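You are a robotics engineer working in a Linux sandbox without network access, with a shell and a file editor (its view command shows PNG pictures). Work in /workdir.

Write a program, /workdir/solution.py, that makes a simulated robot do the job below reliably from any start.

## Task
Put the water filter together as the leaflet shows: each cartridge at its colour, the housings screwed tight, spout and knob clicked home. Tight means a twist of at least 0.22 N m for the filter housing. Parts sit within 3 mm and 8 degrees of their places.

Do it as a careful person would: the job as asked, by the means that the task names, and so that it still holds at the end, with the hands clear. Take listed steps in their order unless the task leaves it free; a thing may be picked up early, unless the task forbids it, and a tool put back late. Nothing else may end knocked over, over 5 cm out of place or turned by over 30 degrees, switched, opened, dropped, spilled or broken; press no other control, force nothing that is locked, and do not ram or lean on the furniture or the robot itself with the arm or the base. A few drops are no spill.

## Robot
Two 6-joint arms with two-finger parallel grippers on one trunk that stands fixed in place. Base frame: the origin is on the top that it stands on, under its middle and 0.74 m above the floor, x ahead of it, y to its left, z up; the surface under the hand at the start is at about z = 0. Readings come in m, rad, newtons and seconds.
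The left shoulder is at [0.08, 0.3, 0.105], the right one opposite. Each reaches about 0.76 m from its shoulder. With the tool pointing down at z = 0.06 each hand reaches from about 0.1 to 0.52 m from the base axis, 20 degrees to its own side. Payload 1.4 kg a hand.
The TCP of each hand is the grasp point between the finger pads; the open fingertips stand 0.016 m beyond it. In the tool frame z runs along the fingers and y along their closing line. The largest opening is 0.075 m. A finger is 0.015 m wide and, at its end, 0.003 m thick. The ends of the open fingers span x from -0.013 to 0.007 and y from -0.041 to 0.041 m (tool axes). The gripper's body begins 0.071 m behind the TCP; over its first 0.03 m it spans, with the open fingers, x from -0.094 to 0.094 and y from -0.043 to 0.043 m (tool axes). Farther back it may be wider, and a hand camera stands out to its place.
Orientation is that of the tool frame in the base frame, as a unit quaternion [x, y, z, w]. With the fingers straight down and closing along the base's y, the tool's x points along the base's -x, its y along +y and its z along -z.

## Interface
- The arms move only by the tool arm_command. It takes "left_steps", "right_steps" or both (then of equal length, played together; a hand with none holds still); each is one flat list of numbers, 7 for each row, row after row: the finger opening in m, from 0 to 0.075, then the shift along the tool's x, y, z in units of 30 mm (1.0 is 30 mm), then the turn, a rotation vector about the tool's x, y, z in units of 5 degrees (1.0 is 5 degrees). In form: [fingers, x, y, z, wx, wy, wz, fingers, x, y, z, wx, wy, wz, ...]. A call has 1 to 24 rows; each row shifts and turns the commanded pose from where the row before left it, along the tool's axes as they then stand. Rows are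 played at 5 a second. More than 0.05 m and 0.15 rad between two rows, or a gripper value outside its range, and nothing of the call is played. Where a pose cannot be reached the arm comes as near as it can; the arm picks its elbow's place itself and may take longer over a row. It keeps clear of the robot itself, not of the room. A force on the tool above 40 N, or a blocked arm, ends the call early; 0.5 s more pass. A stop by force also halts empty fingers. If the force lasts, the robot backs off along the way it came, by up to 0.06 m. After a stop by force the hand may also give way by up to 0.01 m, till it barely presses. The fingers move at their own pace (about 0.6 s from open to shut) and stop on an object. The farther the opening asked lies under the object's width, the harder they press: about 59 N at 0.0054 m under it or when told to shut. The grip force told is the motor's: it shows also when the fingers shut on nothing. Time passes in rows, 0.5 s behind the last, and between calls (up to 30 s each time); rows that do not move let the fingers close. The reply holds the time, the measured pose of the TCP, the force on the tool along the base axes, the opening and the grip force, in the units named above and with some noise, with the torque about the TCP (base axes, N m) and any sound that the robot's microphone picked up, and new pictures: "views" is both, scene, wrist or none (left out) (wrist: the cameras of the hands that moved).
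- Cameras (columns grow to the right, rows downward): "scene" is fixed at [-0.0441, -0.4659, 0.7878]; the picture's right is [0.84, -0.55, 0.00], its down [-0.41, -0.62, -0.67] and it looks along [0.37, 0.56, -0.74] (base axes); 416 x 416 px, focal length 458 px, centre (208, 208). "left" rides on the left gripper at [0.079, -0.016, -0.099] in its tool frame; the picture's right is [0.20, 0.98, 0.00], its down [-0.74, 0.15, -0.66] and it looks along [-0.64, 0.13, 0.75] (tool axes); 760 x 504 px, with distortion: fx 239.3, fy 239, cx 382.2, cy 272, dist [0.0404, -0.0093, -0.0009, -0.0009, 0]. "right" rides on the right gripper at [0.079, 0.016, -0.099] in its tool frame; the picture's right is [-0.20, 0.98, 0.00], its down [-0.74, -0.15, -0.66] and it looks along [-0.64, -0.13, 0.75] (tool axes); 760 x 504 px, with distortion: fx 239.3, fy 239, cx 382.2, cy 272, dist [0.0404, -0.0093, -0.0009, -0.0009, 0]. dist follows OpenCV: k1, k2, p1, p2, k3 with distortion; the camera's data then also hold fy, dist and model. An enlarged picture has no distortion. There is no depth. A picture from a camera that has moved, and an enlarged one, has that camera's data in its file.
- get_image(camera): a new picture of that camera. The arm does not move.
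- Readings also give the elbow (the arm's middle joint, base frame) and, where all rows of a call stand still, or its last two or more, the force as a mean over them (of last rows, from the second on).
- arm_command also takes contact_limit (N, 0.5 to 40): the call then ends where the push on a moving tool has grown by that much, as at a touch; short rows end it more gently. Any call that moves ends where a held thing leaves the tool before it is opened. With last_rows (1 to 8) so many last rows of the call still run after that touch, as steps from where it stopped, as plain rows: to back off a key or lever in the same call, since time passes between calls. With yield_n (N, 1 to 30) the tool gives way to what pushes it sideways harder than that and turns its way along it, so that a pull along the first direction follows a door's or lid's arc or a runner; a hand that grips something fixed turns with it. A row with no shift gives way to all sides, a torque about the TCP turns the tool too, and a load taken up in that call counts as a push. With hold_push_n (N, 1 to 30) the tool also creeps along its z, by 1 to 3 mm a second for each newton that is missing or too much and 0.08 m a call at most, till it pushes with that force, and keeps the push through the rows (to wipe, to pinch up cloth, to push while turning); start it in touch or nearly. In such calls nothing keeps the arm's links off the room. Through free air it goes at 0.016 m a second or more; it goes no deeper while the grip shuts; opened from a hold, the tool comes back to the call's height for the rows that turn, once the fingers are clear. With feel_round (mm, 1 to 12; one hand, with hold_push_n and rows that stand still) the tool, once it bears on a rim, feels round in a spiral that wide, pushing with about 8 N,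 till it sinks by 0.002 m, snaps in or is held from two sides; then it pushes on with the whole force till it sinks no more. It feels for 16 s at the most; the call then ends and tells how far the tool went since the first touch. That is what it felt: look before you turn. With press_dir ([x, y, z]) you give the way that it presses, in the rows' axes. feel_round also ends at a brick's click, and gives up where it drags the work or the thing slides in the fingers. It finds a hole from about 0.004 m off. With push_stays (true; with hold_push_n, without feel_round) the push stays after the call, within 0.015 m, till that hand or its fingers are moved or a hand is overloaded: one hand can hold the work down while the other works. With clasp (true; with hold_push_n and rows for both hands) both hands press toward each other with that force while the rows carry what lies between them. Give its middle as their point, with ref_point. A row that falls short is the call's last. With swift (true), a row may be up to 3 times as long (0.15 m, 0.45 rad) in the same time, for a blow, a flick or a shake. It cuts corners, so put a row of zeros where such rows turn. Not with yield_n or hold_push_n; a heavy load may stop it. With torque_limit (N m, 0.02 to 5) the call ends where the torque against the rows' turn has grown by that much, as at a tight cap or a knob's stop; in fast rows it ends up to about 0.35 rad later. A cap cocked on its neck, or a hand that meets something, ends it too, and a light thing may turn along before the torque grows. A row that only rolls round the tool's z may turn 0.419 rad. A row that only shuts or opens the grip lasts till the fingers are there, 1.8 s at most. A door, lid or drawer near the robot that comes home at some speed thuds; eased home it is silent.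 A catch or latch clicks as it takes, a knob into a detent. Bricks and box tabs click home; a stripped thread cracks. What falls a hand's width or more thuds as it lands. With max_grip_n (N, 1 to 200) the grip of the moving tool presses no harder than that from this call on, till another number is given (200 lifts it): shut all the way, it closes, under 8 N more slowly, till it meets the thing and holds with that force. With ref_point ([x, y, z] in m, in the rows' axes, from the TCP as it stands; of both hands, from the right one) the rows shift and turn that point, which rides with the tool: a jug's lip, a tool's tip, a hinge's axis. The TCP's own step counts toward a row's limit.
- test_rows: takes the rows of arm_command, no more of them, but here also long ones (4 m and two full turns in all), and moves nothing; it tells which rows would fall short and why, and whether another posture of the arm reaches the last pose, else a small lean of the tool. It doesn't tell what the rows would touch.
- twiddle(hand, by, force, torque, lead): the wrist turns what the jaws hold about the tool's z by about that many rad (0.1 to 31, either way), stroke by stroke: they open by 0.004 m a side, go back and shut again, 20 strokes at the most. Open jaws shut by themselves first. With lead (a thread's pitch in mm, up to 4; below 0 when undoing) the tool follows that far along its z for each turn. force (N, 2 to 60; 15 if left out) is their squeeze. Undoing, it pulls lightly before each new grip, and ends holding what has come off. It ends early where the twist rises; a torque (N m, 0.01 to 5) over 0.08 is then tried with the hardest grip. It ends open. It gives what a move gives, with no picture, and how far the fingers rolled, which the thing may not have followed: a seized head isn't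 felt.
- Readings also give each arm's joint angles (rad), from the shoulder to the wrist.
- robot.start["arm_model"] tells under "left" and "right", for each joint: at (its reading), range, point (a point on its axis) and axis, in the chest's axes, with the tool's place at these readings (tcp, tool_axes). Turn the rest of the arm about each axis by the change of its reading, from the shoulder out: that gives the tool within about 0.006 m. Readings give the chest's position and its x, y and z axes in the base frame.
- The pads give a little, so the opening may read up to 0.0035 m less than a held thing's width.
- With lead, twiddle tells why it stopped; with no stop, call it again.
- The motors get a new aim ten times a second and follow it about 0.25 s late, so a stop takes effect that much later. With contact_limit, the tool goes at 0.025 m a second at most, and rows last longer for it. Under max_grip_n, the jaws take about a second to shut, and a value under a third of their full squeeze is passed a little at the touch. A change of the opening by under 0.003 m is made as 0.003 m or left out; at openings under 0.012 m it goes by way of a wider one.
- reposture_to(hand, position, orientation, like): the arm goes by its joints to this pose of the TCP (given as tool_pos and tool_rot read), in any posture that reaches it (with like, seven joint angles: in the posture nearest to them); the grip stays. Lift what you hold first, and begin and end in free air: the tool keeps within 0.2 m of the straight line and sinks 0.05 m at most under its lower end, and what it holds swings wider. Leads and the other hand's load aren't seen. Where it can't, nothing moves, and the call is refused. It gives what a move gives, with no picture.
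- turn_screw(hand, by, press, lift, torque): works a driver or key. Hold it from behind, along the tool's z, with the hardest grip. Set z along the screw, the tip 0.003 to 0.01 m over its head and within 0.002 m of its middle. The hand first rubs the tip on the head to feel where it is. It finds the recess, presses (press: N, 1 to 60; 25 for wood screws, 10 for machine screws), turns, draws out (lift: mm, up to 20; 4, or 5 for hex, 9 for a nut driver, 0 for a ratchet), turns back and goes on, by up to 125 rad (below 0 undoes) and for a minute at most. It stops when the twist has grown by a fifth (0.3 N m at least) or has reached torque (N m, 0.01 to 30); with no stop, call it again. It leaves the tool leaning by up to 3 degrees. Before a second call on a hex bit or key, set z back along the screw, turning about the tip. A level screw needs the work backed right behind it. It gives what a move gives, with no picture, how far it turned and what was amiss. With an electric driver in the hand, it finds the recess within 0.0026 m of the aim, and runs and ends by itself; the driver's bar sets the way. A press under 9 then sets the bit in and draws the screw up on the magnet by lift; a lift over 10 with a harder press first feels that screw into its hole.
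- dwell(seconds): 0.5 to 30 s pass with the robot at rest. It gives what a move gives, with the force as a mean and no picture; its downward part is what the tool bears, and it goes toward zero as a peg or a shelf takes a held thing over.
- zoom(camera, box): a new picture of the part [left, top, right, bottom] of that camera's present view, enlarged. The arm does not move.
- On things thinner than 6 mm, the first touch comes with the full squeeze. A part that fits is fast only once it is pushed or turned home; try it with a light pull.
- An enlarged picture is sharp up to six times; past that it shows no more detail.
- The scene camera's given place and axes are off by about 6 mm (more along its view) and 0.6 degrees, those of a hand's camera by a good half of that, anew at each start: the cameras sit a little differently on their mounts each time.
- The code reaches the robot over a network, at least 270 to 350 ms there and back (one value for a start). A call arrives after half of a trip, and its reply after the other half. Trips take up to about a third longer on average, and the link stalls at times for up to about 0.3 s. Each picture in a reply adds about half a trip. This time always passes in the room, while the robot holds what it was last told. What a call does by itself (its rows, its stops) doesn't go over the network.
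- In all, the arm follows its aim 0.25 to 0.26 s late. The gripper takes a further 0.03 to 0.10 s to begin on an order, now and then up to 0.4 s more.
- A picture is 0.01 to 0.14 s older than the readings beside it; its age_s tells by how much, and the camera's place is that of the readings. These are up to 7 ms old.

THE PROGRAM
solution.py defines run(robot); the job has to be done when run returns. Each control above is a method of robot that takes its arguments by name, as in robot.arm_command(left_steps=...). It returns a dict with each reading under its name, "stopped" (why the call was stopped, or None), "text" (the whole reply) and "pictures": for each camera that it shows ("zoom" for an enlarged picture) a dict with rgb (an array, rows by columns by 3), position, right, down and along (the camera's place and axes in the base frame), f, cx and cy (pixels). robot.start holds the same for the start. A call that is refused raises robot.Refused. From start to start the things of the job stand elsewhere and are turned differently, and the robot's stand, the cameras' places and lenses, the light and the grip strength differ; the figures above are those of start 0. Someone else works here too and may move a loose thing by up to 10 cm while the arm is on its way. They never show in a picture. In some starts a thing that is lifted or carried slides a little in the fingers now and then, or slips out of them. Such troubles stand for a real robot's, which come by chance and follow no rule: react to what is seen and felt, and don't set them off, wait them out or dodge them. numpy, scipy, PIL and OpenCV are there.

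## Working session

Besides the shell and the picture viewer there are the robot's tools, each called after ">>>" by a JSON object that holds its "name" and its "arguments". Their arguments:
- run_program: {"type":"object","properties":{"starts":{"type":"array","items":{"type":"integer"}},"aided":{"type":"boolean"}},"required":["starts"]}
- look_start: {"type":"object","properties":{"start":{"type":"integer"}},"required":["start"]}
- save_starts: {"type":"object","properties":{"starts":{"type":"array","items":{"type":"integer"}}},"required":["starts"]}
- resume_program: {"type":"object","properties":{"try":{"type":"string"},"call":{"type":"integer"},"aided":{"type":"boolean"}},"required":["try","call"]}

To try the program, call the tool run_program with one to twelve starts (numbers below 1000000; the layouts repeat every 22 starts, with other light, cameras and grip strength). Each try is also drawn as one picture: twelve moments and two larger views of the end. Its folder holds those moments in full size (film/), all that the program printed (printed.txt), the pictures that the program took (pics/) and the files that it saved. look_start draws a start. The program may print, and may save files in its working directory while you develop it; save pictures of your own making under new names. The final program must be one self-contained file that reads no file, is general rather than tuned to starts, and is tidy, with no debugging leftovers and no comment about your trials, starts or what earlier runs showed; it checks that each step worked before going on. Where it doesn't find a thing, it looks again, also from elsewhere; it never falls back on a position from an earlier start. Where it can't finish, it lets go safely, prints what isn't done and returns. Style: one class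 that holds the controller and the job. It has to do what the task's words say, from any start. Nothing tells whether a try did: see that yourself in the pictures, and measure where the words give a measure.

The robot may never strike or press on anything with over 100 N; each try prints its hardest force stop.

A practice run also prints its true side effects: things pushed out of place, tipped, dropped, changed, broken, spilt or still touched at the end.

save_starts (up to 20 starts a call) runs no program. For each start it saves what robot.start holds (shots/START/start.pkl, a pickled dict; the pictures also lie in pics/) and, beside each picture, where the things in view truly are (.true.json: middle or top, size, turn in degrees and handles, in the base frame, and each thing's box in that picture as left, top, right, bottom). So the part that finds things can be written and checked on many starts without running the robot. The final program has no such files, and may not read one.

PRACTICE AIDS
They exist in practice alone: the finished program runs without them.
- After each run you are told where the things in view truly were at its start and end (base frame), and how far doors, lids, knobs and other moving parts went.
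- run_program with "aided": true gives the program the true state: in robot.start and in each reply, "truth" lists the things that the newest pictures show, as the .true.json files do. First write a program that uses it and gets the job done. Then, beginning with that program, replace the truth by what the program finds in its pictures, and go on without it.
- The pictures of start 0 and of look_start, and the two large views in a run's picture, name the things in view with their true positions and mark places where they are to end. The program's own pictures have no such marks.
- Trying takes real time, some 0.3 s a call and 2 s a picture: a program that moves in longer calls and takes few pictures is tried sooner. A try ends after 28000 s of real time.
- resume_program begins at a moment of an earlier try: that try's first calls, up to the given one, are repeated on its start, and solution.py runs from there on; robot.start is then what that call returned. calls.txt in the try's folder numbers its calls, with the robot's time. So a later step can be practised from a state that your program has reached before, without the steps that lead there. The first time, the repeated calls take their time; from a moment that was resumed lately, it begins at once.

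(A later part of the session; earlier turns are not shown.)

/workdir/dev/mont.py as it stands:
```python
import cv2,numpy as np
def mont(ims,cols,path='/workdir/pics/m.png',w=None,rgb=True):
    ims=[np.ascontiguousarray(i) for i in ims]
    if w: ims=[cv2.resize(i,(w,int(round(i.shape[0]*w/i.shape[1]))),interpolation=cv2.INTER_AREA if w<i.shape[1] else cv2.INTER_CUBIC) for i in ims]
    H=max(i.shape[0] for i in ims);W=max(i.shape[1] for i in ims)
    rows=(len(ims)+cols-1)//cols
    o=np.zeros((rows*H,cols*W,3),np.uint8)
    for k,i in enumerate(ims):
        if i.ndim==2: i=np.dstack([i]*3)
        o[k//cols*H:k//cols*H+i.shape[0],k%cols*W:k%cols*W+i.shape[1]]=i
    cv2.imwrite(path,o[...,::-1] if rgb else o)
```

```bash
cd /workdir/dev; cat src/90_job.py; cat dbg.txt; cat mk.py; cat ed.py; cat rp.py; cat coll.py; cat pl.sh
```

```text
    # ------------------------------------------------------------ handling

    def reach_in(self, arm, part, grip, opening, back=BACK_OFF):
        """Brings the open fingers round the part, after a close look at it. Tells whether it was still as planned."""
        self.park(self.other(arm))
        arm.opening, planned = min(opening, WIDEST), part.pose @ grip
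        self.travel(arm, readings_for(arm, backed(planned, back))[0])
        self.confirm(part, self.look(arm))
        tool = part.pose @ grip
        if norm(step_between(planned, tool) * ([1] * 3 + [0.06] * 3)) > 0.008:
            return False
        arm.way_out = backed(tool, back)
        self.straight(arm, backed(tool, 0.022))
        self.straight(arm, tool, 0.005, touching=True)
        if norm(tool_pose(arm)[:3, 3] - tool[:3, 3]) > 0.005:
            raise RuntimeError(f'the fingers met something on their way to the {part.kind.name}')
        self.settle(arm, tool)
        return True

    def take(self, arm, part, grip):
        kind = part.kind
        if not self.reach_in(arm, part, grip, kind.width + 0.016):
            return False
        if abs(self.grip(arm, 0, kind.squeeze, 6) - kind.width) > 0.003:
            raise RuntimeError(f'the fingers missed the {kind.name}')
        tool = tool_pose(arm)
        arm.held, arm.in_hand = part, inverse(tool) @ part.pose
        arm.in_hand[1, 3] -= (arm.in_hand @ grip)[1, 3]
        arm.way_out = shifted(tool, lift_off(kind, part.pose) * Z)
        self.withdraw(arm)
        self.inspect(arm)
        return True

    def inspect(self, arm):
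        """Measures how the part sits between the fingers."""
        view, part = self.look(arm), arm.held
        for slid, turned in ((0.002, 0.04), (0.007, 0.2)):
            fit = self.measure(part, [view], view.tool, [slid, 0.0007, slid, 0.02, turned, 0.02 + turned * (part.kind is SPOUT)])
            if fit.sound and fit.share > 0.5:
                break
        if not fit.sound:
            raise RuntimeError(f'the {part.kind.name} is not seen between the fingers')
        arm.in_hand = inverse(view.tool) @ fit.pose
        self.follow_hand(arm)

    def withdraw(self, arm):
        if arm.way_out is not None:
            self.straight(arm, arm.way_out, 0.006)
            arm.way_out = None

    def let_go(self, arm):
        part, arm.held = arm.held, None
        self.grip(arm, arm.width + (0.009 if part.kind is SEAL else 0.016))
        self.forget_aim(arm)
        arm.way_out = backed(tool_pose(arm))
        self.withdraw(arm)

    def lower(self, arm, pose, height):
        """Brings the held part to this height over the pose."""
        goal = shifted(pose, height * Z) @ inverse(arm.in_hand)
        self.straight(arm, goal, 0.006, touching=True)
        if arm.held.pose[2, 3] > pose[2, 3] + height + 0.005:
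            raise RuntimeError(f'the {arm.held.kind.name} met something on its way down')
        self.settle(arm, goal, point=arm.in_hand[:3, 3])

    def press(self, arm, pose, force):
        """Pushes the held part straight down onto the pose, by aiming each joint past it as its softness asks."""
        tool = shifted(pose, (arm.held.pose[2, 3] - pose[2, 3] - 0.001) * Z) @ inverse(arm.in_hand)
        frames = true_links(arm)[:6]
        axes = (frames[:, :3, :3] @ JOINT_AXES[:, :, None])[..., 0]
        wind = dot(np.cross(axes, middle_of(arm.held.kind, pose) - frames[:, :3, 3]), -force * Z) / STIFFNESS
        self.aim_at(arm, readings_for(arm, tool)[0] + wind + FRICTION * np.tanh(wind / FRICTION))

    def aim_at(self, arm, aim):
        rows = np.linspace(arm.aim, aim, int(effort(aim, arm.aim) / 0.025) + 2)
        self.send(arm, np.vstack([rows[1:], aim]))

    def touch_down(self, arm, pose):
        """Lets the held part down till it bears lightly. Tells whether it has then come near the pose."""
        self.straight(arm, shifted(pose, 0.002 * Z) @ inverse(arm.in_hand), 0.004, touching=True)
        self.press(arm, pose, 2.5)
        return arm.held.pose[2, 3] < pose[2, 3] + 0.008

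    def set_down(self, arm, pose):
        self.lower(arm, pose, 0.008)
        self.touch_down(arm, pose)
        self.aim_at(arm, arm.q)
        part = arm.held
        self.let_go(arm)
        part.pose = pose

    def insert(self, arm, seat):
        """Sets the held part on its seat; knob and spout are pushed till they click."""
        part, kind = arm.held, arm.held.kind
        for i, height in enumerate(kind.stops):
            if i:
                self.inspect(arm)
            self.lower(arm, seat, height)
        for offset in () if kind is SEAL else np.vstack([ORIGIN, 0.0018 * spokes(5)]):
            if offset.any():
                self.lower(arm, shifted(seat, offset), kind.stops[-1])
            if self.touch_down(arm, shifted(seat, offset)):
                break
        else:
            if kind is not SEAL:
                raise RuntimeError(f'the {kind.name} does not go onto its seat')
        if kind is KNOB or kind is SPOUT:
            self.clicked = False
            for force in (7, 12, 16, 19, 22, 25, 28, 31, 34):
                part.fast = self.clicked
                self.press(arm, seat, force)
                if part.fast or part.pose[2, 3] < seat[2, 3] - 0.012:
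                    break
            part.fast = self.clicked
        if kind is not SEAL:
            self.aim_at(arm, arm.q)
        self.let_go(arm)
        part.pose = shifted(seat, -0.01 * (kind is SEAL) * Z)

    def deliver(self, arm, places):
        """Carries the held part to its seat or, failing that, to where it can be taken in a better grip."""
        part, pose = arm.held, self.choose_place(arm, places)
        if pose is None:
            return False
        over = shifted(pose, lift_off(part.kind, pose) * Z)
        self.travel(arm, readings_for(arm, over @ inverse(arm.in_hand))[0])
        self.inspect(arm)
        arm.way_out = over @ inverse(arm.in_hand)
        if miss(pose, places[0].pose)[0] < 0.001:
            self.insert(arm, pose)
            if part.kind is not SEAL:
                self.check_seat(arm, part)
        else:
            self.set_down(arm, pose)
        return True

    def check_seat(self, arm, part):
        """Measures how a part that has just been let go sits on the base."""
        spread = [0.0007, 0.0007, 0.004, 0.05 if part.kind is SEAL else 0.015, 0.05 if part.kind is SEAL else 0.015, 0.1]
        views = [self.look(arm)]
        for _ in range(3):
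            fit = self.measure(part, views, part.pose, spread)
            if fit.sound:
                part.pose = fit.pose
                return
            views = [self.look_at(middle_of(part.kind, part.pose), views)]
        if not part.fast:
            self.lose(part)

    def tamp(self, part, home):
        """Presses a seal down its neck with a fingertip on each side."""
        axes = turn(Z, WAYS) @ tool_axes(0, np.radians([0, 10, 20]))[:, None]
        tools = (home @ frame(0.002 * Z, axes) @ frame((-0.0015, 0, -0.016))).reshape(-1, 4, 4)
        poses = np.stack([shifted(tools, height * Z) for height in (0, 0.02, 0.05)], 1)
        merits = [self.merit(arm, part, poses, 0.048) / (3 + effort(readings_for(arm, tools)[0], arm.q)) for arm in self.arms]
        if not np.any(merits):
            raise RuntimeError('no room to press the seal down')
        side, best = np.unravel_index(np.argmax(merits * self.random.uniform(0.8, 1, len(tools))), np.shape(merits))
        arm, (low, near, high) = self.arms[side], poses[best]
        self.park(self.other(arm))
        arm.opening = 0.048
        self.travel(arm, readings_for(arm, high)[0])
        self.look(arm)
        arm.way_out = high
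        self.straight(arm, near)
        self.settle(arm, near)
        self.straight(arm, low, 0.004, touching=True)
        self.withdraw(arm)
        part.pose = home
        self.check_seat(arm, part)
        part.fast = part.pose is not None and miss(part.pose, home)[0] < 0.002

    # ------------------------------------------------------------ screwing

    def best_stroke(self, part, seat):
        """An arm and the tool's poses, in the seat's frame, along the longest good clockwise stroke."""
        grips = frame(0.101 * Z, turn(Z, -WAYS) @ tool_axes(0, np.radians([12, 18, 25, 35, 45]))[:, None]) @ frame(-0.001 * X)
        tools, best, most = seat @ grips, None, 0
        for arm in self.arms:
            merits = self.merit(arm, part, np.stack([tools, backed(tools, 0.012)], -3), 0.068)
            free = self.merit(arm, part, np.stack([backed(tools, 0.022), backed(tools, 0.035)], -3), 0.068) > 0
            for tilt, start, count in grid(range(len(grips)), range(24), range(3, 10)):
                ways = (start + np.arange(count)) % 24
                value = merits[tilt, ways].min() * (count - 1) / (1 + 0.15 * tilt) * free[tilt, ways].any()
                if value > most:
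                    best, most = (arm, grips[tilt, ways], np.flatnonzero(free[tilt, ways])), value
        if best is None:
            raise RuntimeError('no room to turn the housing')
        return best

    def sweep(self, arm, tools, touching):
        """Swings the tool along these poses round a housing."""
        fine = [nudged(a, share * step_between(a, b)) for a, b in zip(tools, tools[1:]) for share in (0.5, 1)]
        way = np.sign(np.diff(readings_for(arm, np.array([tools[0]] + fine))[0], axis=0))
        return self.play(arm, readings_for(arm, np.array(fine), way)[0], touching)

    def stroke(self, arm, tools, squeeze):
        """Grips the housing, turns it along these poses, lets go and comes back. Gives the twist that it took."""
        self.settle(arm, tools[0], 0.001)
        if abs(self.grip(arm, 0, squeeze, 4) - HOUSING.width) > 0.003:
            raise RuntimeError('the fingers missed the housing')
        self.sweep(arm, shifted(tools, np.linspace(0, -0.0015, len(tools))[:, None] * Z), True)
        twist = self.reply[f'{arm.name}_ft_torque'][2]
        self.grip(arm, 0.067)
        self.sweep(arm, tools[::-1], False)
        return twist

    def screw(self, part, seat):
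        """Screws the housing down. The light grip is a clutch: it slips before the loose base can turn."""
        arm, grips, entries = self.best_stroke(part, seat)
        tools, entry = seat @ grips, entries[0]
        self.park(self.other(arm))
        arm.opening = 0.068
        self.travel(arm, readings_for(arm, backed(tools[entry], 0.035))[0])
        self.look(arm)
        self.straight(arm, tools[entry], 0.005)
        if entry:
            self.sweep(arm, tools[entry::-1], False)
        arm.way_out, idle = shifted(tools[0], 0.012 * Z), []
        while len(idle) * (len(tools) - 1) < 24 * 4.5:
            twist = self.stroke(arm, tools, 11)
            if twist > np.median(idle or [0.08]) + 0.13:
                part.fast = any(self.stroke(arm, tools[:4], squeeze) > np.median(idle or [0.12]) + 0.3 for squeeze in (15, 21, 28))
                if part.fast:
                    break
            idle.append(twist)
        if entry:
            self.sweep(arm, tools[:entry + 1], False)
        arm.way_out = backed(tools[entry], 0.035)
        self.withdraw(arm)
        part.pose = shifted(seat, -THREAD * Z)
        self.check_seat(arm, part)

    # ------------------------------------------------------------ the steps

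    def advance(self, step):
        """Takes the next action toward this step."""
        kind, seat = step.kind, step.seat
        holder = next((arm for arm in self.arms if arm.held is not None), None)
        if holder is None:
            self.search(kind)
            loose = [part for part in self.parts if part.kind is kind and part.colour == step.colour
                     and part.pose is not None and not any(part is other.part for other in self.steps)]
            loose.sort(key=lambda part: norm(part.pose[:3, 3] - seat[:3, 3]))
            if loose and self.finish_step(step, loose[0]):
                return
            for part in loose:
                self.make_sure_of_ends(part)
                plan = self.plan(part, seat)
                if plan is not None:
                    holder, grip, places = plan
                    if not self.take(holder, part, grip) or self.deliver(holder, places):
                        return
                    break
            else:
                raise RuntimeError(f'no {kind.name} can be ' + ('taken' if loose else 'found'))
        if not self.deliver(holder, self.places(holder.held, seat, grips_on(kind), 2)):
            raise RuntimeError(f'there is no place for the {kind.name}')

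    def finish_step(self, step, part):
        """Fastens a part that is on its seat, and counts the step as done once the part is home."""
        kind, (off, lean) = step.kind, miss(part.pose, step.home)
        if kind is SEAL and not part.fast and off < 0.016:
            self.tamp(part, step.home)
        elif kind is HOUSING and not part.fast and off < THREAD + 0.004 and lean < 0.1:
            self.screw(part, step.seat)
        elif off < 0.003 and lean < 0.12 and (part.fast or kind is CARTRIDGE):
            step.part = part
        else:
            return False
        return True

    def recover(self):
        """After a setback: opens a hand that holds nothing and backs both out of where they are."""
        for arm in self.arms:
            if arm.held is not None and not self.holds(arm):
                self.lose(arm.held)
                arm.held = None
            if arm.held is None and arm.opening == 0:
                self.grip(arm, arm.width + 0.016)
            self.withdraw(arm)

    def attempt(self, action, *arguments):
        try:
            action(*arguments)
            return True
        except (RuntimeError, self.robot.Refused) as setback:
            print(f'Setback: {setback}.')
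            return False

    def run(self):
        if self.steps or self.attempt(self.prepare):
            while (step := next((step for step in self.steps if step.part is None), None)) and step.tries < 16:
                step.tries += 1
                if not self.attempt(self.advance, step):
                    self.attempt(self.recover)
        for arm in self.arms:
            self.attempt(self.park, arm)
        undone = [f'{step.colour} {step.kind.name}' for step in self.steps or leaflet_steps(CARTRIDGE_COLOURS) if step.part is None]
        print('Not fitted: ' + ', '.join(undone) + '.' if undone else 'The filter is put together.')


def run(robot):
    FilterAssembly(robot).run()


# ================================================================ development harness
import pickle, time, os, functools
RESUME = None
np.set_printoptions(precision=3, suppress=True, linewidth=170)
KINDS = {k.name: k for k in (SEAL, CARTRIDGE, HOUSING, KNOB, SPOUT)}
TRUE_NAMES = {'seal': 'seal', 'cartridge': 'cartridge', 'housing': 'filter housing', 'knob': 'knob', 'spout': 'filter spout'}


def mm(v):
    return (np.asarray(v) * 1000).round(1)


class Logged:
    def __init__(s, robot, n=0):
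        s._r, s._f, s.start, s.Refused, s.n, s.last, s.truth = robot, open('log.pkl', 'wb'), robot.start, robot.Refused, n, robot.start, []
        s._put('start', {}, robot.start)

    def _put(s, name, k, r):
        r = dict(r)
        r['pictures'] = {c: {**p, 'rgb': cv2.imencode('.png', np.asarray(p['rgb']))[1]} for c, p in r.get('pictures', {}).items()}
        pickle.dump((s.n, name, k, r), s._f)
        s._f.flush()

    def __getattr__(s, name):
        f = getattr(s._r, name)

        def call(**k):
            s.n += 1
            try:
                r = f(**k)
            except s.Refused as e:
                s._put(name, k, {'refused': str(e)})
                raise
            s._put(name, k, r)
            s.last = r if 'time' in r else s.last
            if r.get('pictures'):
                s.truth = r.get('truth', [])
            odd = [l for l in r['text'].split('\n') if not l.startswith(('left', 'right', 'chest', 'time')) and name != 'get_image']
            if r.get('stopped') or odd:
                print(f'      #{s.n}', r.get('stopped') or '', *odd)
            return r
        return call


def pname(p):
    return f'{p.colour} {p.kind.name}'


def pstr(p):
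    return 'lost' if p.pose is None else f'{mm(p.pose[:3, 3])} ax {mm(p.pose[:3, 2]).round()}'


class Traced(FilterAssembly):
    base_true = None
    keep_states = True

    def say(s, *a):
        print(f'#{s.robot.n} {s.robot.last.get("time", 0):.0f}s', *a, flush=True)

    def versus(s, p):
        for t in s.robot.truth:
            if t['name'] == 'water filter base':
                s.base_true = frame(np.array(t['centre']) * [1, 1, 0], turn(Z, math.radians(t['yaw'] + 90)))
        T = [t for t in s.robot.truth if TRUE_NAMES[p.kind.name] in t['name'] and (p.kind is not HOUSING or 'seal' not in t['name'])]
        if s.base_true is None or not T or p.pose is None:
            return ''
        mid = middle_of(p.kind, p.pose) + (0.029 * p.pose[:3, 0] if p.kind is SPOUT else 0)
        P = apply(inverse(s.base_true), np.array([t['centre'] for t in T]))
        i = np.argmin(norm(P - mid))
        return f'ERR {mm(mid - P[i])} tilt {math.degrees(math.acos(np.clip(p.pose[2, 2], -1, 1))):.1f}/{T[i].get("tilt", 0)}'

    def save(s):
        if s.keep_states:
            pickle.dump({k: v for k, v in vars(s).items() if k not in ('robot', 'reply')}, open(f'state{s.robot.n}.pkl', 'wb'))

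    def load(s, path):
        vars(s).update(pickle.load(open(path, 'rb')))
        for p in s.parts + s.steps:
            p.kind = KINDS[p.kind.name]

    def prepare(s):
        super().prepare()
        s.say('prepared; station', mm(s.station[:3, 3]), [st.colour for st in s.steps[3:6]])
        for p in s.parts:
            print('    ', pname(p), pstr(p), 'vote', round(p.vote, 2), s.versus(p))

    def advance(s, step):
        s.save()
        s.say('=== step', [st is step for st in s.steps].index(True), pname(step), 'try', step.tries)
        return super().advance(step)

    def look(s, arm):
        v = super().look(arm)
        s.say('  look', arm.name, 'fit', v.fit.good, round(v.fit.share, 2), '' if v.fit.sound else 'UNSOUND')
        return v

    def measure(s, part, views, *a, **k):
        old = part.pose
        f = super().measure(part, views, *a, **k)
        p = Record(kind=part.kind, pose=f.pose)
        print(f'        measure {pname(part)} n{len(views)} good {f.good} share {f.share:.2f} score {f.score:.2f}/{f.telling:.2f}', '' if f.sound else 'UNSOUND',
              pstr(p), 'moved', mm(middle_of(part.kind, f.pose) - middle_of(part.kind, old)), s.versus(p))
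        return f

    def lose(s, part):
        s.say('  LOST', pname(part), pstr(part))
        return super().lose(part)

    def take(s, arm, part, grip):
        s.say('take', pname(part), pstr(part), arm.name, f'tilt {math.degrees(math.atan2(-(grip[2, 0]), -grip[2, 2])):.0f} at {mm(grip[:3, 3])}')
        return super().take(arm, part, grip)

    def grip(s, arm, opening, *a, **k):
        w = super().grip(arm, opening, *a, **k)
        if opening == 0 and not getattr(s, 'quiet', False):
            s.say('  shut', mm(w), s.reply[arm.name + '_finger_force'])
        return w

    def lower(s, arm, pose, height):
        try:
            return super().lower(arm, pose, height)
        finally:
            s.say('  lower', mm(height), pstr(arm.held) if arm.held else '')

    def press(s, arm, pose, force, *a, **k):
        r = super().press(arm, pose, force, *a, **k)
        s.say('  press', force, pstr(arm.held), s.reply[arm.name + '_force'], 'CLICK' * s.clicked)
        return r

    def set_down(s, arm, pose):
        s.say('set down at', mm(pose[:3, 3]), pose[:3, 2])
        return super().set_down(arm, pose)

    def best_stroke(s, *a):
        b = super().best_stroke(*a)
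        s.say(f'screw {b[0].name} tilt {math.degrees(math.acos(-b[1][0, 2, 2])):.0f} x {15 * len(b[1]) - 15}')
        return b

    def stroke(s, arm, tools, squeeze, *a, **k):
        s.quiet = True
        t = super().stroke(arm, tools, squeeze, *a, **k)
        s.quiet = False
        s.say('  stroke', squeeze, len(tools), 'twist', t)
        return t


def run(robot):
    job = Traced(Logged(robot, RESUME[1] if RESUME else 0))
    if RESUME:
        job.load(f'/workdir/runs/{RESUME[0]}/state{RESUME[1]}.pkl')
        job.note(robot.start)
    job.run()
    job.say('end; cpu', round(time.process_time()))
"""mk.py [try call]: solution.py = main + harness"""
import sys
exec(open('/workdir/dev/build.py').read())
d=open('/workdir/dev/dbg.txt').read();m=open('/workdir/dev/main.py').read()
open('/workdir/dev/traced.py','w').write(m+d)
if len(sys.argv)>2: d=d.replace('RESUME = None',f'RESUME = ({sys.argv[1]!r}, {sys.argv[2]})')
open('/workdir/solution.py','w').write(m+d)
import glob
def sub(old,new,count=1):
    hits=[f for f in glob.glob('/workdir/dev/src/*.py') if old in open(f).read()]
    assert len(hits)==1,(len(hits),old[:80])
    s=open(hits[0]).read();assert count==0 or s.count(old)==count,(s.count(old),old[:80]);open(hits[0],'w').write(s.replace(old,new))
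def func(name,new):
    """replace a whole function or method"""
    import re
    for f in glob.glob('/workdir/dev/src/*.py'):
        s=open(f).read();m=re.search(r'^( *)(@staticmethod\n *)?def '+name+r'\(',s,re.M)
        if m:
            ind=len(m.group(1));lines=s[m.start():].split('\n');i=2 if m.group(2) else 1
            while i<len(lines) and (not lines[i].strip() or len(lines[i])-len(lines[i].lstrip())>ind): i+=1
            while not lines[i-1].strip(): i-=1
            rest='\n'.join(lines[i:])
            open(f,'w').write(s[:m.start()]+(new.strip('\n')+'\n'+rest if new.strip() else rest.lstrip('\n')));return
    raise KeyError(name)
import atexit;atexit.register(lambda:exec(open('/workdir/dev/build.py').read()))
"""replay of a logged try"""
import sys,glob,re
sys.path.insert(0,'/workdir/dev')
exec(open('/workdir/dev/build.py').read())
open('/workdir/dev/traced.py','w').write(open('/workdir/dev/main.py').read()+open('/workdir/dev/dbg.txt').read())
from traced import *
import traced,tool
from tool import show,plate,side,mont
class Stop(Exception): pass
def readlog(d):
    out={}
    with open(f'/workdir/runs/{d}/log.pkl','rb') as f:
        while True:
            try: n,name,k,r=pickle.load(f)
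            except (EOFError,pickle.UnpicklingError): return out
            out[n]=(name,k,r)
def decoded(r): return {**r,'pictures':{c:{**p,'rgb':cv2.imdecode(p['rgb'],1)} for c,p in r.get('pictures',{}).items()}}
class Again:
    class Refused(Exception): pass
    def __init__(s,log,n,until): s.log,s.n,s.until,s.truth=log,n,until,[];s.start=s.last=decoded(log[min(log)][2])
    def __getattr__(s,name):
        def call(**k):
            if s.n>=s.until or s.n+1 not in s.log: raise Stop
            s.n+=1;nm,k0,r=s.log[s.n]
            if nm!=name: print('DIVERGED at',s.n,nm,name);raise Stop
            if 'refused' in r: raise s.Refused(r['refused'])
            r=decoded(r);s.last=r if 'time' in r else s.last
            if r['pictures']: s.truth=r.get('truth',[])
            return r
        return call
class Keep(Traced):
    keep_states=False
    def look(s,arm):
        v=super().look(arm);v.n=s.robot.n;v.arm=arm;s.views[s.robot.n]=v;return v
    def look_scene(s):
        v=super().look_scene();v.n=s.robot.n;s.views[s.robot.n]=v;return v
    def measure(s,part,views,*a,**k):
        old=part.pose;f=super().measure(part,views,*a,**k);s.fits.append(Record(n=s.robot.n,part=part,old=old,views=views,args=a,fit=f,hiding=s.hiding(part)));return f
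def job_at(d,until,since=None):
    """replays from the last saved state before `since` up to call `until`"""
    log=readlog(d);ns=sorted(int(re.findall(r'state(\d+)',f)[0]) for f in glob.glob(f'/workdir/runs/{d}/state*.pkl'))
    ns=[n for n in ns if n<=(until-1 if since is None else since)];n=ns[-1] if ns else 0
    j=Keep(Again(log,n,until));j.views={};j.fits=[]
    if ns:
        j.load(f'/workdir/runs/{d}/state{n}.pkl');j.reply=[decoded(log[k][2]) for k in range(n,min(log)-1,-1) if log[k][0]!='get_image' and 'refused' not in log[k][2]][0]
        next(st for st in j.steps if st.part is None).tries-=1
    try: j.run()
    except Stop: pass
    return j
def pe(part,v,pose=None):
    pose=part.pose if pose is None else pose
    return moved(pose,part_edges(part,apply(inverse(pose),v.pose[None,:3,3])[0]))
def crop(im,v,pts,k,pad=40):
    p=(project(v,pts)+.5)*k;lo=np.maximum(p.min(0)-pad*k,0).astype(int);hi=(p.max(0)+pad*k).astype(int);return im[lo[1]:hi[1],lo[0]:hi[0]]
def fitpic(j,f,k=3,vi=0,whole=False):
    v=f.views[vi];e=j.edges_seen(f.part,f.fit.pose,[v])[0][1];im=show(v,e,k,reach=2,rad=10)
    if not whole: im=crop(im,v,apply(f.fit.pose,f.part.kind.skin[:,:3]),k,25).copy()
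    cv2.putText(im,f'#{f.n}',(5,20),0,.7,(255,0,0),2);return im

def loadfits(kind=None,pat='*'):
    out=[x for f in sorted(glob.glob(f'/workdir/dev/fits/{pat}.pkl')) for x in pickle.load(open(f,'rb')) if kind in(None,x.kind)]
    for x in out: x.view.image=x.view.image.astype(np.float32);x.kind=KINDS[x.kind]
    return out
def xpic(x,pose=None,k=3,edges=True):
    pose=x.pose if pose is None else pose;v=x.view;e=pe(x,v,pose);e=e[in_sight(v,e[:,:3],x.hiding)]
    im=crop(show(v,e if edges else None,k,reach=2,rad=12),v,apply(pose,x.kind.skin[:,:3]),k,15).copy();cv2.putText(im,f'{x.d[4:]} {x.n}',(5,20),0,.7,(255,0,0),2);return im
def fitto(im,w,h):
    s=min(w/im.shape[1],h/im.shape[0]);return cv2.resize(im,None,fx=s,fy=s,interpolation=cv2.INTER_AREA if s<1 else cv2.INTER_CUBIC)
"""coll.py dirs: gathers single-view fits with truth into fits/<dir>.pkl"""
from rp import *
import io,contextlib
os.makedirs('fits',exist_ok=True)
for d in sys.argv[1:]:
    log=readlog(d);ns=sorted(int(re.findall(r'state(\d+)',f)[0]) for f in glob.glob(f'/workdir/runs/{d}/state*.pkl'))+[max(log)];data=[];seen=set()
    for a,b in zip(ns,ns[1:]):
        with contextlib.redirect_stdout(io.StringIO()):
            try: j=job_at(d,b,a)
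            except Exception as e: print(e,file=sys.stderr);continue
        for f in j.fits:
            if len(f.views)==1 and hasattr(f.views[0],'tool') and f.n not in seen and f.n>a:
                T=log[f.n][2].get('truth',[]);B=[t for t in T if t['name']=='water filter base']
                if B: b0=frame(np.array(B[0]['centre'])*[1,1,0],turn(Z,math.radians(B[0]['yaw']+90)))
                k=f.part.kind;T=[t for t in T if TRUE_NAMES[k.name] in t['name'] and (k is not HOUSING or 'seal' not in t['name'])]
                if not T: continue
                P=apply(inverse(b0),np.array([t['centre'] for t in T]));i=np.argmin(norm(P-middle_of(k,f.fit.pose)));seen.add(f.n)
                v=Record(**{x:y for x,y in vars(f.views[0]).items() if x!='arm'});v.image=v.image.astype(np.float16)
                data.append(Record(d=d,n=f.n,kind=k.name,colour=f.part.colour,view=v,old=f.old,pose=f.fit.pose,args=f.args,true=P[i],t=T[i],held=f.args[0] is f.views[0].tool,hiding=f.hiding))
    pickle.dump(data,open(f'fits/{d}.pkl','wb'));print(d,len(data))
#!/bin/bash
# pl.sh dir from to : compact printed.txt between call numbers
awk -v a=${2:-0} -v b=${3:-99999} '{ if (match($0,/^#[0-9]+/)) n=substr($0,2,RLENGTH-1)+0; if (n>=a && n<=b) print }' /workdir/runs/$1/printed.txt | sed -E 's/ +/ /g; s/\[ /[/g; s/measure //; s/good //; s/share //; s/score //' | cut -c1-170
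```

```bash
cd /workdir/dev; ls; ls fits; cat tool.py | head -80; cat mock.py; ls /workdir/runs | tail -20; df -h /workdir | tail -1
```

```text
__pycache__
a.py
build.py
c0.py
c1.py
c2.py
c3.py
c4.py
c5.py
c6.py
c7.py
c8.py
c9.py
cam.py
coll.py
d0.py
d1.py
d2.py
d3.py
dbg.txt
dv.py
e.py
ed.py
edges.py
ex.py
f0.py
f1.py
fits
found.pkl
g0.py
g1.py
g2.py
jl.py
k0.py
kin.py
m1.py
m_a.txt
m_b.txt
main.py
mk.py
mock.py
mont.py
pl.sh
rp.py
s0.py
seals.pkl
src
src_old
sv.py
t1.py
t1.txt
t2.py
t2.txt
t3.py
t3a.txt
t3b.txt
t4.py
t5.py
t6.py
tool.py
traced.py
v0.py
v1.py
v2.py
x1.txt
xp.py
030_start0.pkl
030_start5.pkl
"""development helpers"""
import sys,pickle,time,json,copy,glob,os
sys.path.insert(0,'/workdir/dev')
from main import *
from dv import Log,load
from mont import mont
np.set_printoptions(precision=4,suppress=True,linewidth=170)
def mm(v): return (np.asarray(v)*1000).round(1)
def show(view,edges=None,k=1,col=(255,0,255),im=None,reach=None,rad=8):
    if im is None:
        im=np.clip(view.image,0,255).astype(np.uint8).copy()
        im=cv2.resize(im,None,fx=k,fy=k,interpolation=cv2.INTER_CUBIC)
        fr=cv2.resize(view.free,None,fx=k,fy=k,interpolation=cv2.INTER_NEAREST)
        cv2.drawContours(im,cv2.findContours(fr,cv2.RETR_LIST,cv2.CHAIN_APPROX_SIMPLE)[0],-1,(255,160,0),1)
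    if edges is not None and len(edges):
        good=np.zeros(len(edges),bool)
        if reach: off,_,f=trace(view,edges,reach);good=f&(abs(off)<reach/2)
        for p,g in zip(project(view,edges[:,:3]),good):
            if abs(p).max()<3000: cv2.circle(im,tuple(np.rint(((p+.5)*k-.5)*8).astype(int)),rad,(0,255,0) if g else col,-1,cv2.LINE_AA,3)
    return im
class Replay:
    """answers with a given start and pictures"""
    Refused=KeyError
    def __init__(s,start): s.start=start
    def get_image(s,camera): return s.start
def shot(i):
    r=pickle.load(open(f'/workdir/shots/{i}/start.pkl','rb'));T={}
    for c in ('scene','left','right'):
        for t in json.load(open(f'/workdir/shots/{i}/pics/000_{c}.true.json'))['things']: T[(t['name'],tuple(t['centre']))]=t
    return r,list(T.values())
def dump(job,path):
    r=job.robot;job.robot=None
    try: pickle.dump(job,open(path,'wb'))
    finally: job.robot=r
def restore(robot,path):
    j=pickle.load(open(path,'rb'));j.robot=robot;j.note(robot.start);return relink(j)
def plate(v,o,ex,ey,ur,vr,res,step=5,gain=1.0):
    """rectified picture, u to the right and v up, in mm from o, with a grid"""
    us=np.arange(ur[0],ur[1],res);vs=np.arange(vr[1],vr[0],-res)
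    P=np.asarray(o)+(us[None,:,None]*ex+vs[:,None,None]*ey)/1000
    im=np.clip(sample(v.image,project(v,P))*gain,0,255).astype(np.uint8).copy();ov=im.copy()
    for u in range(int(math.ceil(ur[0]/step))*step,int(ur[1]),step):
        x=int(round((u-ur[0])/res));cv2.line(ov,(x,0),(x,im.shape[0]),(255,0,0) if u%(2*step)==0 else (255,255,0),1)
    for w in range(int(math.ceil(vr[0]/step))*step,int(vr[1]),step):
        y=int(round((vr[1]-w)/res));cv2.line(ov,(0,y),(im.shape[1],y),(255,0,0) if w%(2*step)==0 else (255,255,0),1)
    im=cv2.addWeighted(im,.7,ov,.3,0)
    for u in range(int(math.ceil(ur[0]/step/2))*step*2,int(ur[1]),2*step): cv2.putText(im,str(u),(int((u-ur[0])/res)+2,12),0,.4,(255,0,255),1)
    for w in range(int(math.ceil(vr[0]/step/2))*step*2,int(vr[1]),2*step): cv2.putText(im,str(w),(2,int((vr[1]-w)/res)-2),0,.4,(255,0,255),1)
    return im
def side(v,c,ur,vr,res,**k):
    e=unit((v.pose[:3,3]-c)*[1,1,0]);return plate(v,np.array(c)*[1,1,0],np.cross(Z,e),Z,ur,vr,res,**k)
NAMES={'housing seal':(SEAL,'black'),'sediment cartridge':(CARTRIDGE,'yellow'),'carbon cartridge':(CARTRIDGE,'black'),'ceramic cartridge':(CARTRIDGE,'red'),'filter housing':(HOUSING,'blue'),'flow knob':(KNOB,'teal'),'filter spout':(SPOUT,None)}
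def truth_parts(T,b):
    out=[]
    for t in T:
        if t['name'] in NAMES:
            k,c=NAMES[t['name']];ti,ya=np.radians([t.get('tilt',0),t['yaw']]);R=turn(Z,ya)@turn(Y,ti)
            p=np.array(t['centre'])-np.array(b)*[1,1,0]-R@(k.length/2*Z+(0.029*X if k is SPOUT else 0))
            out.append(Record(kind=k,colour=c,pose=frame(p,R),done=False))
    return out
def relink(j):
    K={k.name:k for k in (SEAL,CARTRIDGE,HOUSING,KNOB,SPOUT)}
    for p in j.parts: p.kind=K[p.kind.name]
    return j
def pe(part,v,pose=None):
    pose=part.pose if pose is None else pose
    return moved(pose,part_edges(part,apply(inverse(pose),v.pose[None,:3,3])[0]))
from tool import *
class Bot:
    class Refused(Exception): pass
    def __init__(s,start):
        s.start=start;s.t=0;s.calls=0;s.op={'left':.075,'right':.075}
        s.pose={h:frame(start[h+'_tool_pos'],Rotation.from_quat(start[h+'_tool_rot']).as_matrix()) for h in s.op}
    def arm_command(s,views,max_grip_n=None,**k):
        s.calls+=1
        for h in s.op:
            if h+'_steps' in k:
                rows=np.reshape(k[h+'_steps'],(-1,7));s.t+=.8+.2*len(rows)
                for r in rows:
                    if norm(r[1:4])*.03>.05 or np.radians(norm(r[4:])*5)>.15: raise s.Refused(f'row too long {r}')
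                    s.pose[h]=s.pose[h]@frame(r[1:4]*.03,turn(np.radians(r[4:]*5)));s.op[h]=r[0] or s.width
        r={'stopped':None,'text':'','heard':'snap'}
        for h in s.op: r.update({h+'_tool_pos':s.pose[h][:3,3],h+'_tool_rot':Rotation.from_matrix(s.pose[h][:3,:3]).as_quat(),h+'_opening':s.op[h],h+'_ft_torque':[0,0,s.twist]})
        return r
    twist=.07
class Mock(FilterAssembly):
    def __init__(s,i,seed,wild=False):
        r,T=shot(i);super().__init__(Bot(r));b=[t for t in T if t['name']=='water filter base'][0]['centre'];s.log=[];s.looks=0
        s.station=frame(np.array(b)*[1,1,0]);rs=np.random.default_rng(seed)
        for a in s.arms: a.foot=inverse(s.station)@a.told_foot;a.errors=ERROR_MEAN+.5*ERROR_SPREAD*rs.normal(size=42)*(np.arange(42)<6);a.slack=a.slack*0
        s.steps=leaflet_steps(('yellow','black','red'));s.parts=[]
        for p in truth_parts(T,b):
            p.vote=9;p.fast=False;p.last_place=None;p.colour=p.colour or 'chrome'
            if p.kind is SPOUT: p.pose=frame(HOLDER,turn(Z,-math.pi/2)@turn(Y,.07))
            s.parts.append(p)
        for st in s.steps:
            if sum(p.kind is st.kind and p.colour==st.colour for p in s.parts)<(3 if st.kind in(SEAL,HOUSING) else 1):
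                pose={'seal':frame((.135,.011,.019)),'cartridge':frame((.1,.31,.01)),'housing':frame((-.03,-.3,.01)),'knob':frame((.2,-.06,.01)),'spout':frame(HOLDER,turn(Z,-math.pi/2)@turn(Y,.07))}[st.kind.name]
                s.parts.append(Record(kind=st.kind,colour=st.colour,pose=pose,vote=9,fast=False,last_place=None))
        for p in s.parts:
            if abs(p.pose[2,2])<.5:
                m=middle_of(p.kind,p.pose);m[2]=floor_under(m)+p.kind.radius
                for k in range(50):
                    p.pose=posed(p.kind,m,turn(Z,rs.uniform(0,7))@turn(Y,math.pi/2));pts=apply(p.pose,p.kind.skin[:,:3])
                    if distance(pts,[BASE]+FITTINGS+s.robot_feet()+s.part_solids(p)).min()>.004 and distance(pts,[BOARD]).min()>-.001: break
        for a in s.arms: s.play(a,between(a.q,a.q+[0,-.3,0,-.1,0,0]));s.play(a,between(a.q,s.rest(a)))
    @staticmethod
    def forget_aim(arm): arm.aim,arm.slack=arm.q.copy(),np.zeros((2,6))
    def look(s,arm): s.looks+=1
    def confirm(s,part,view): pass
    def inspect(s,arm): s.looks+=1
    def check_seat(s,arm,part): s.looks+=1
    def press(s,arm,pose,force): s.clicked=force>10
    def take(s,arm,part,grip):
        s.robot.width=part.kind.width;t=math.degrees(math.atan2(-grip[2,0],-grip[2,2]))
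        s.log.append(f"{part.kind.name[:2]}{'_' if abs(part.pose[2,2])<.5 else ''}{arm.name[0].upper()}{t:.0f}");return super().take(arm,part,grip)
    def set_down(s,arm,pose): s.log.append('>' if pose[2,2]>.5 else '>lay');super().set_down(arm,pose)
    def best_stroke(s,part,seat):
        b=super().best_stroke(part,seat);s.turned=0;s.robot.width=.052;s.log.append(f"[{b[0].name[0]}{math.degrees(math.acos(-b[1][0,2,2])):.0f}x{15*len(b[1])-15}]");return b
    def stroke(s,arm,tools,squeeze):
        s.turned+=15*len(tools)-15;s.robot.twist=.07 if s.turned<1090 else .5;return super().stroke(arm,tools,squeeze)
if __name__=='__main__':
    for i in map(int,sys.argv[2:]):
        t0=time.time();j=Mock(i,int(sys.argv[1])*100+i);j.run();print(i,f'{time.time()-t0:.0f}s sim {j.robot.t:.0f} calls {j.robot.calls} looks {j.looks}',' '.join(j.log),flush=True)
022_start8
023_start8
024_start8
025_start8
026_start8
027_start23
027_start25
027_start27
027_start31
027_start33
027_start34
027_start35
027_start37
027_start40
027_start41
028_start0
028_start5
029_start0
030_start0
030_start5
/dev/vda        252G  4.8G   77G   6% /
```

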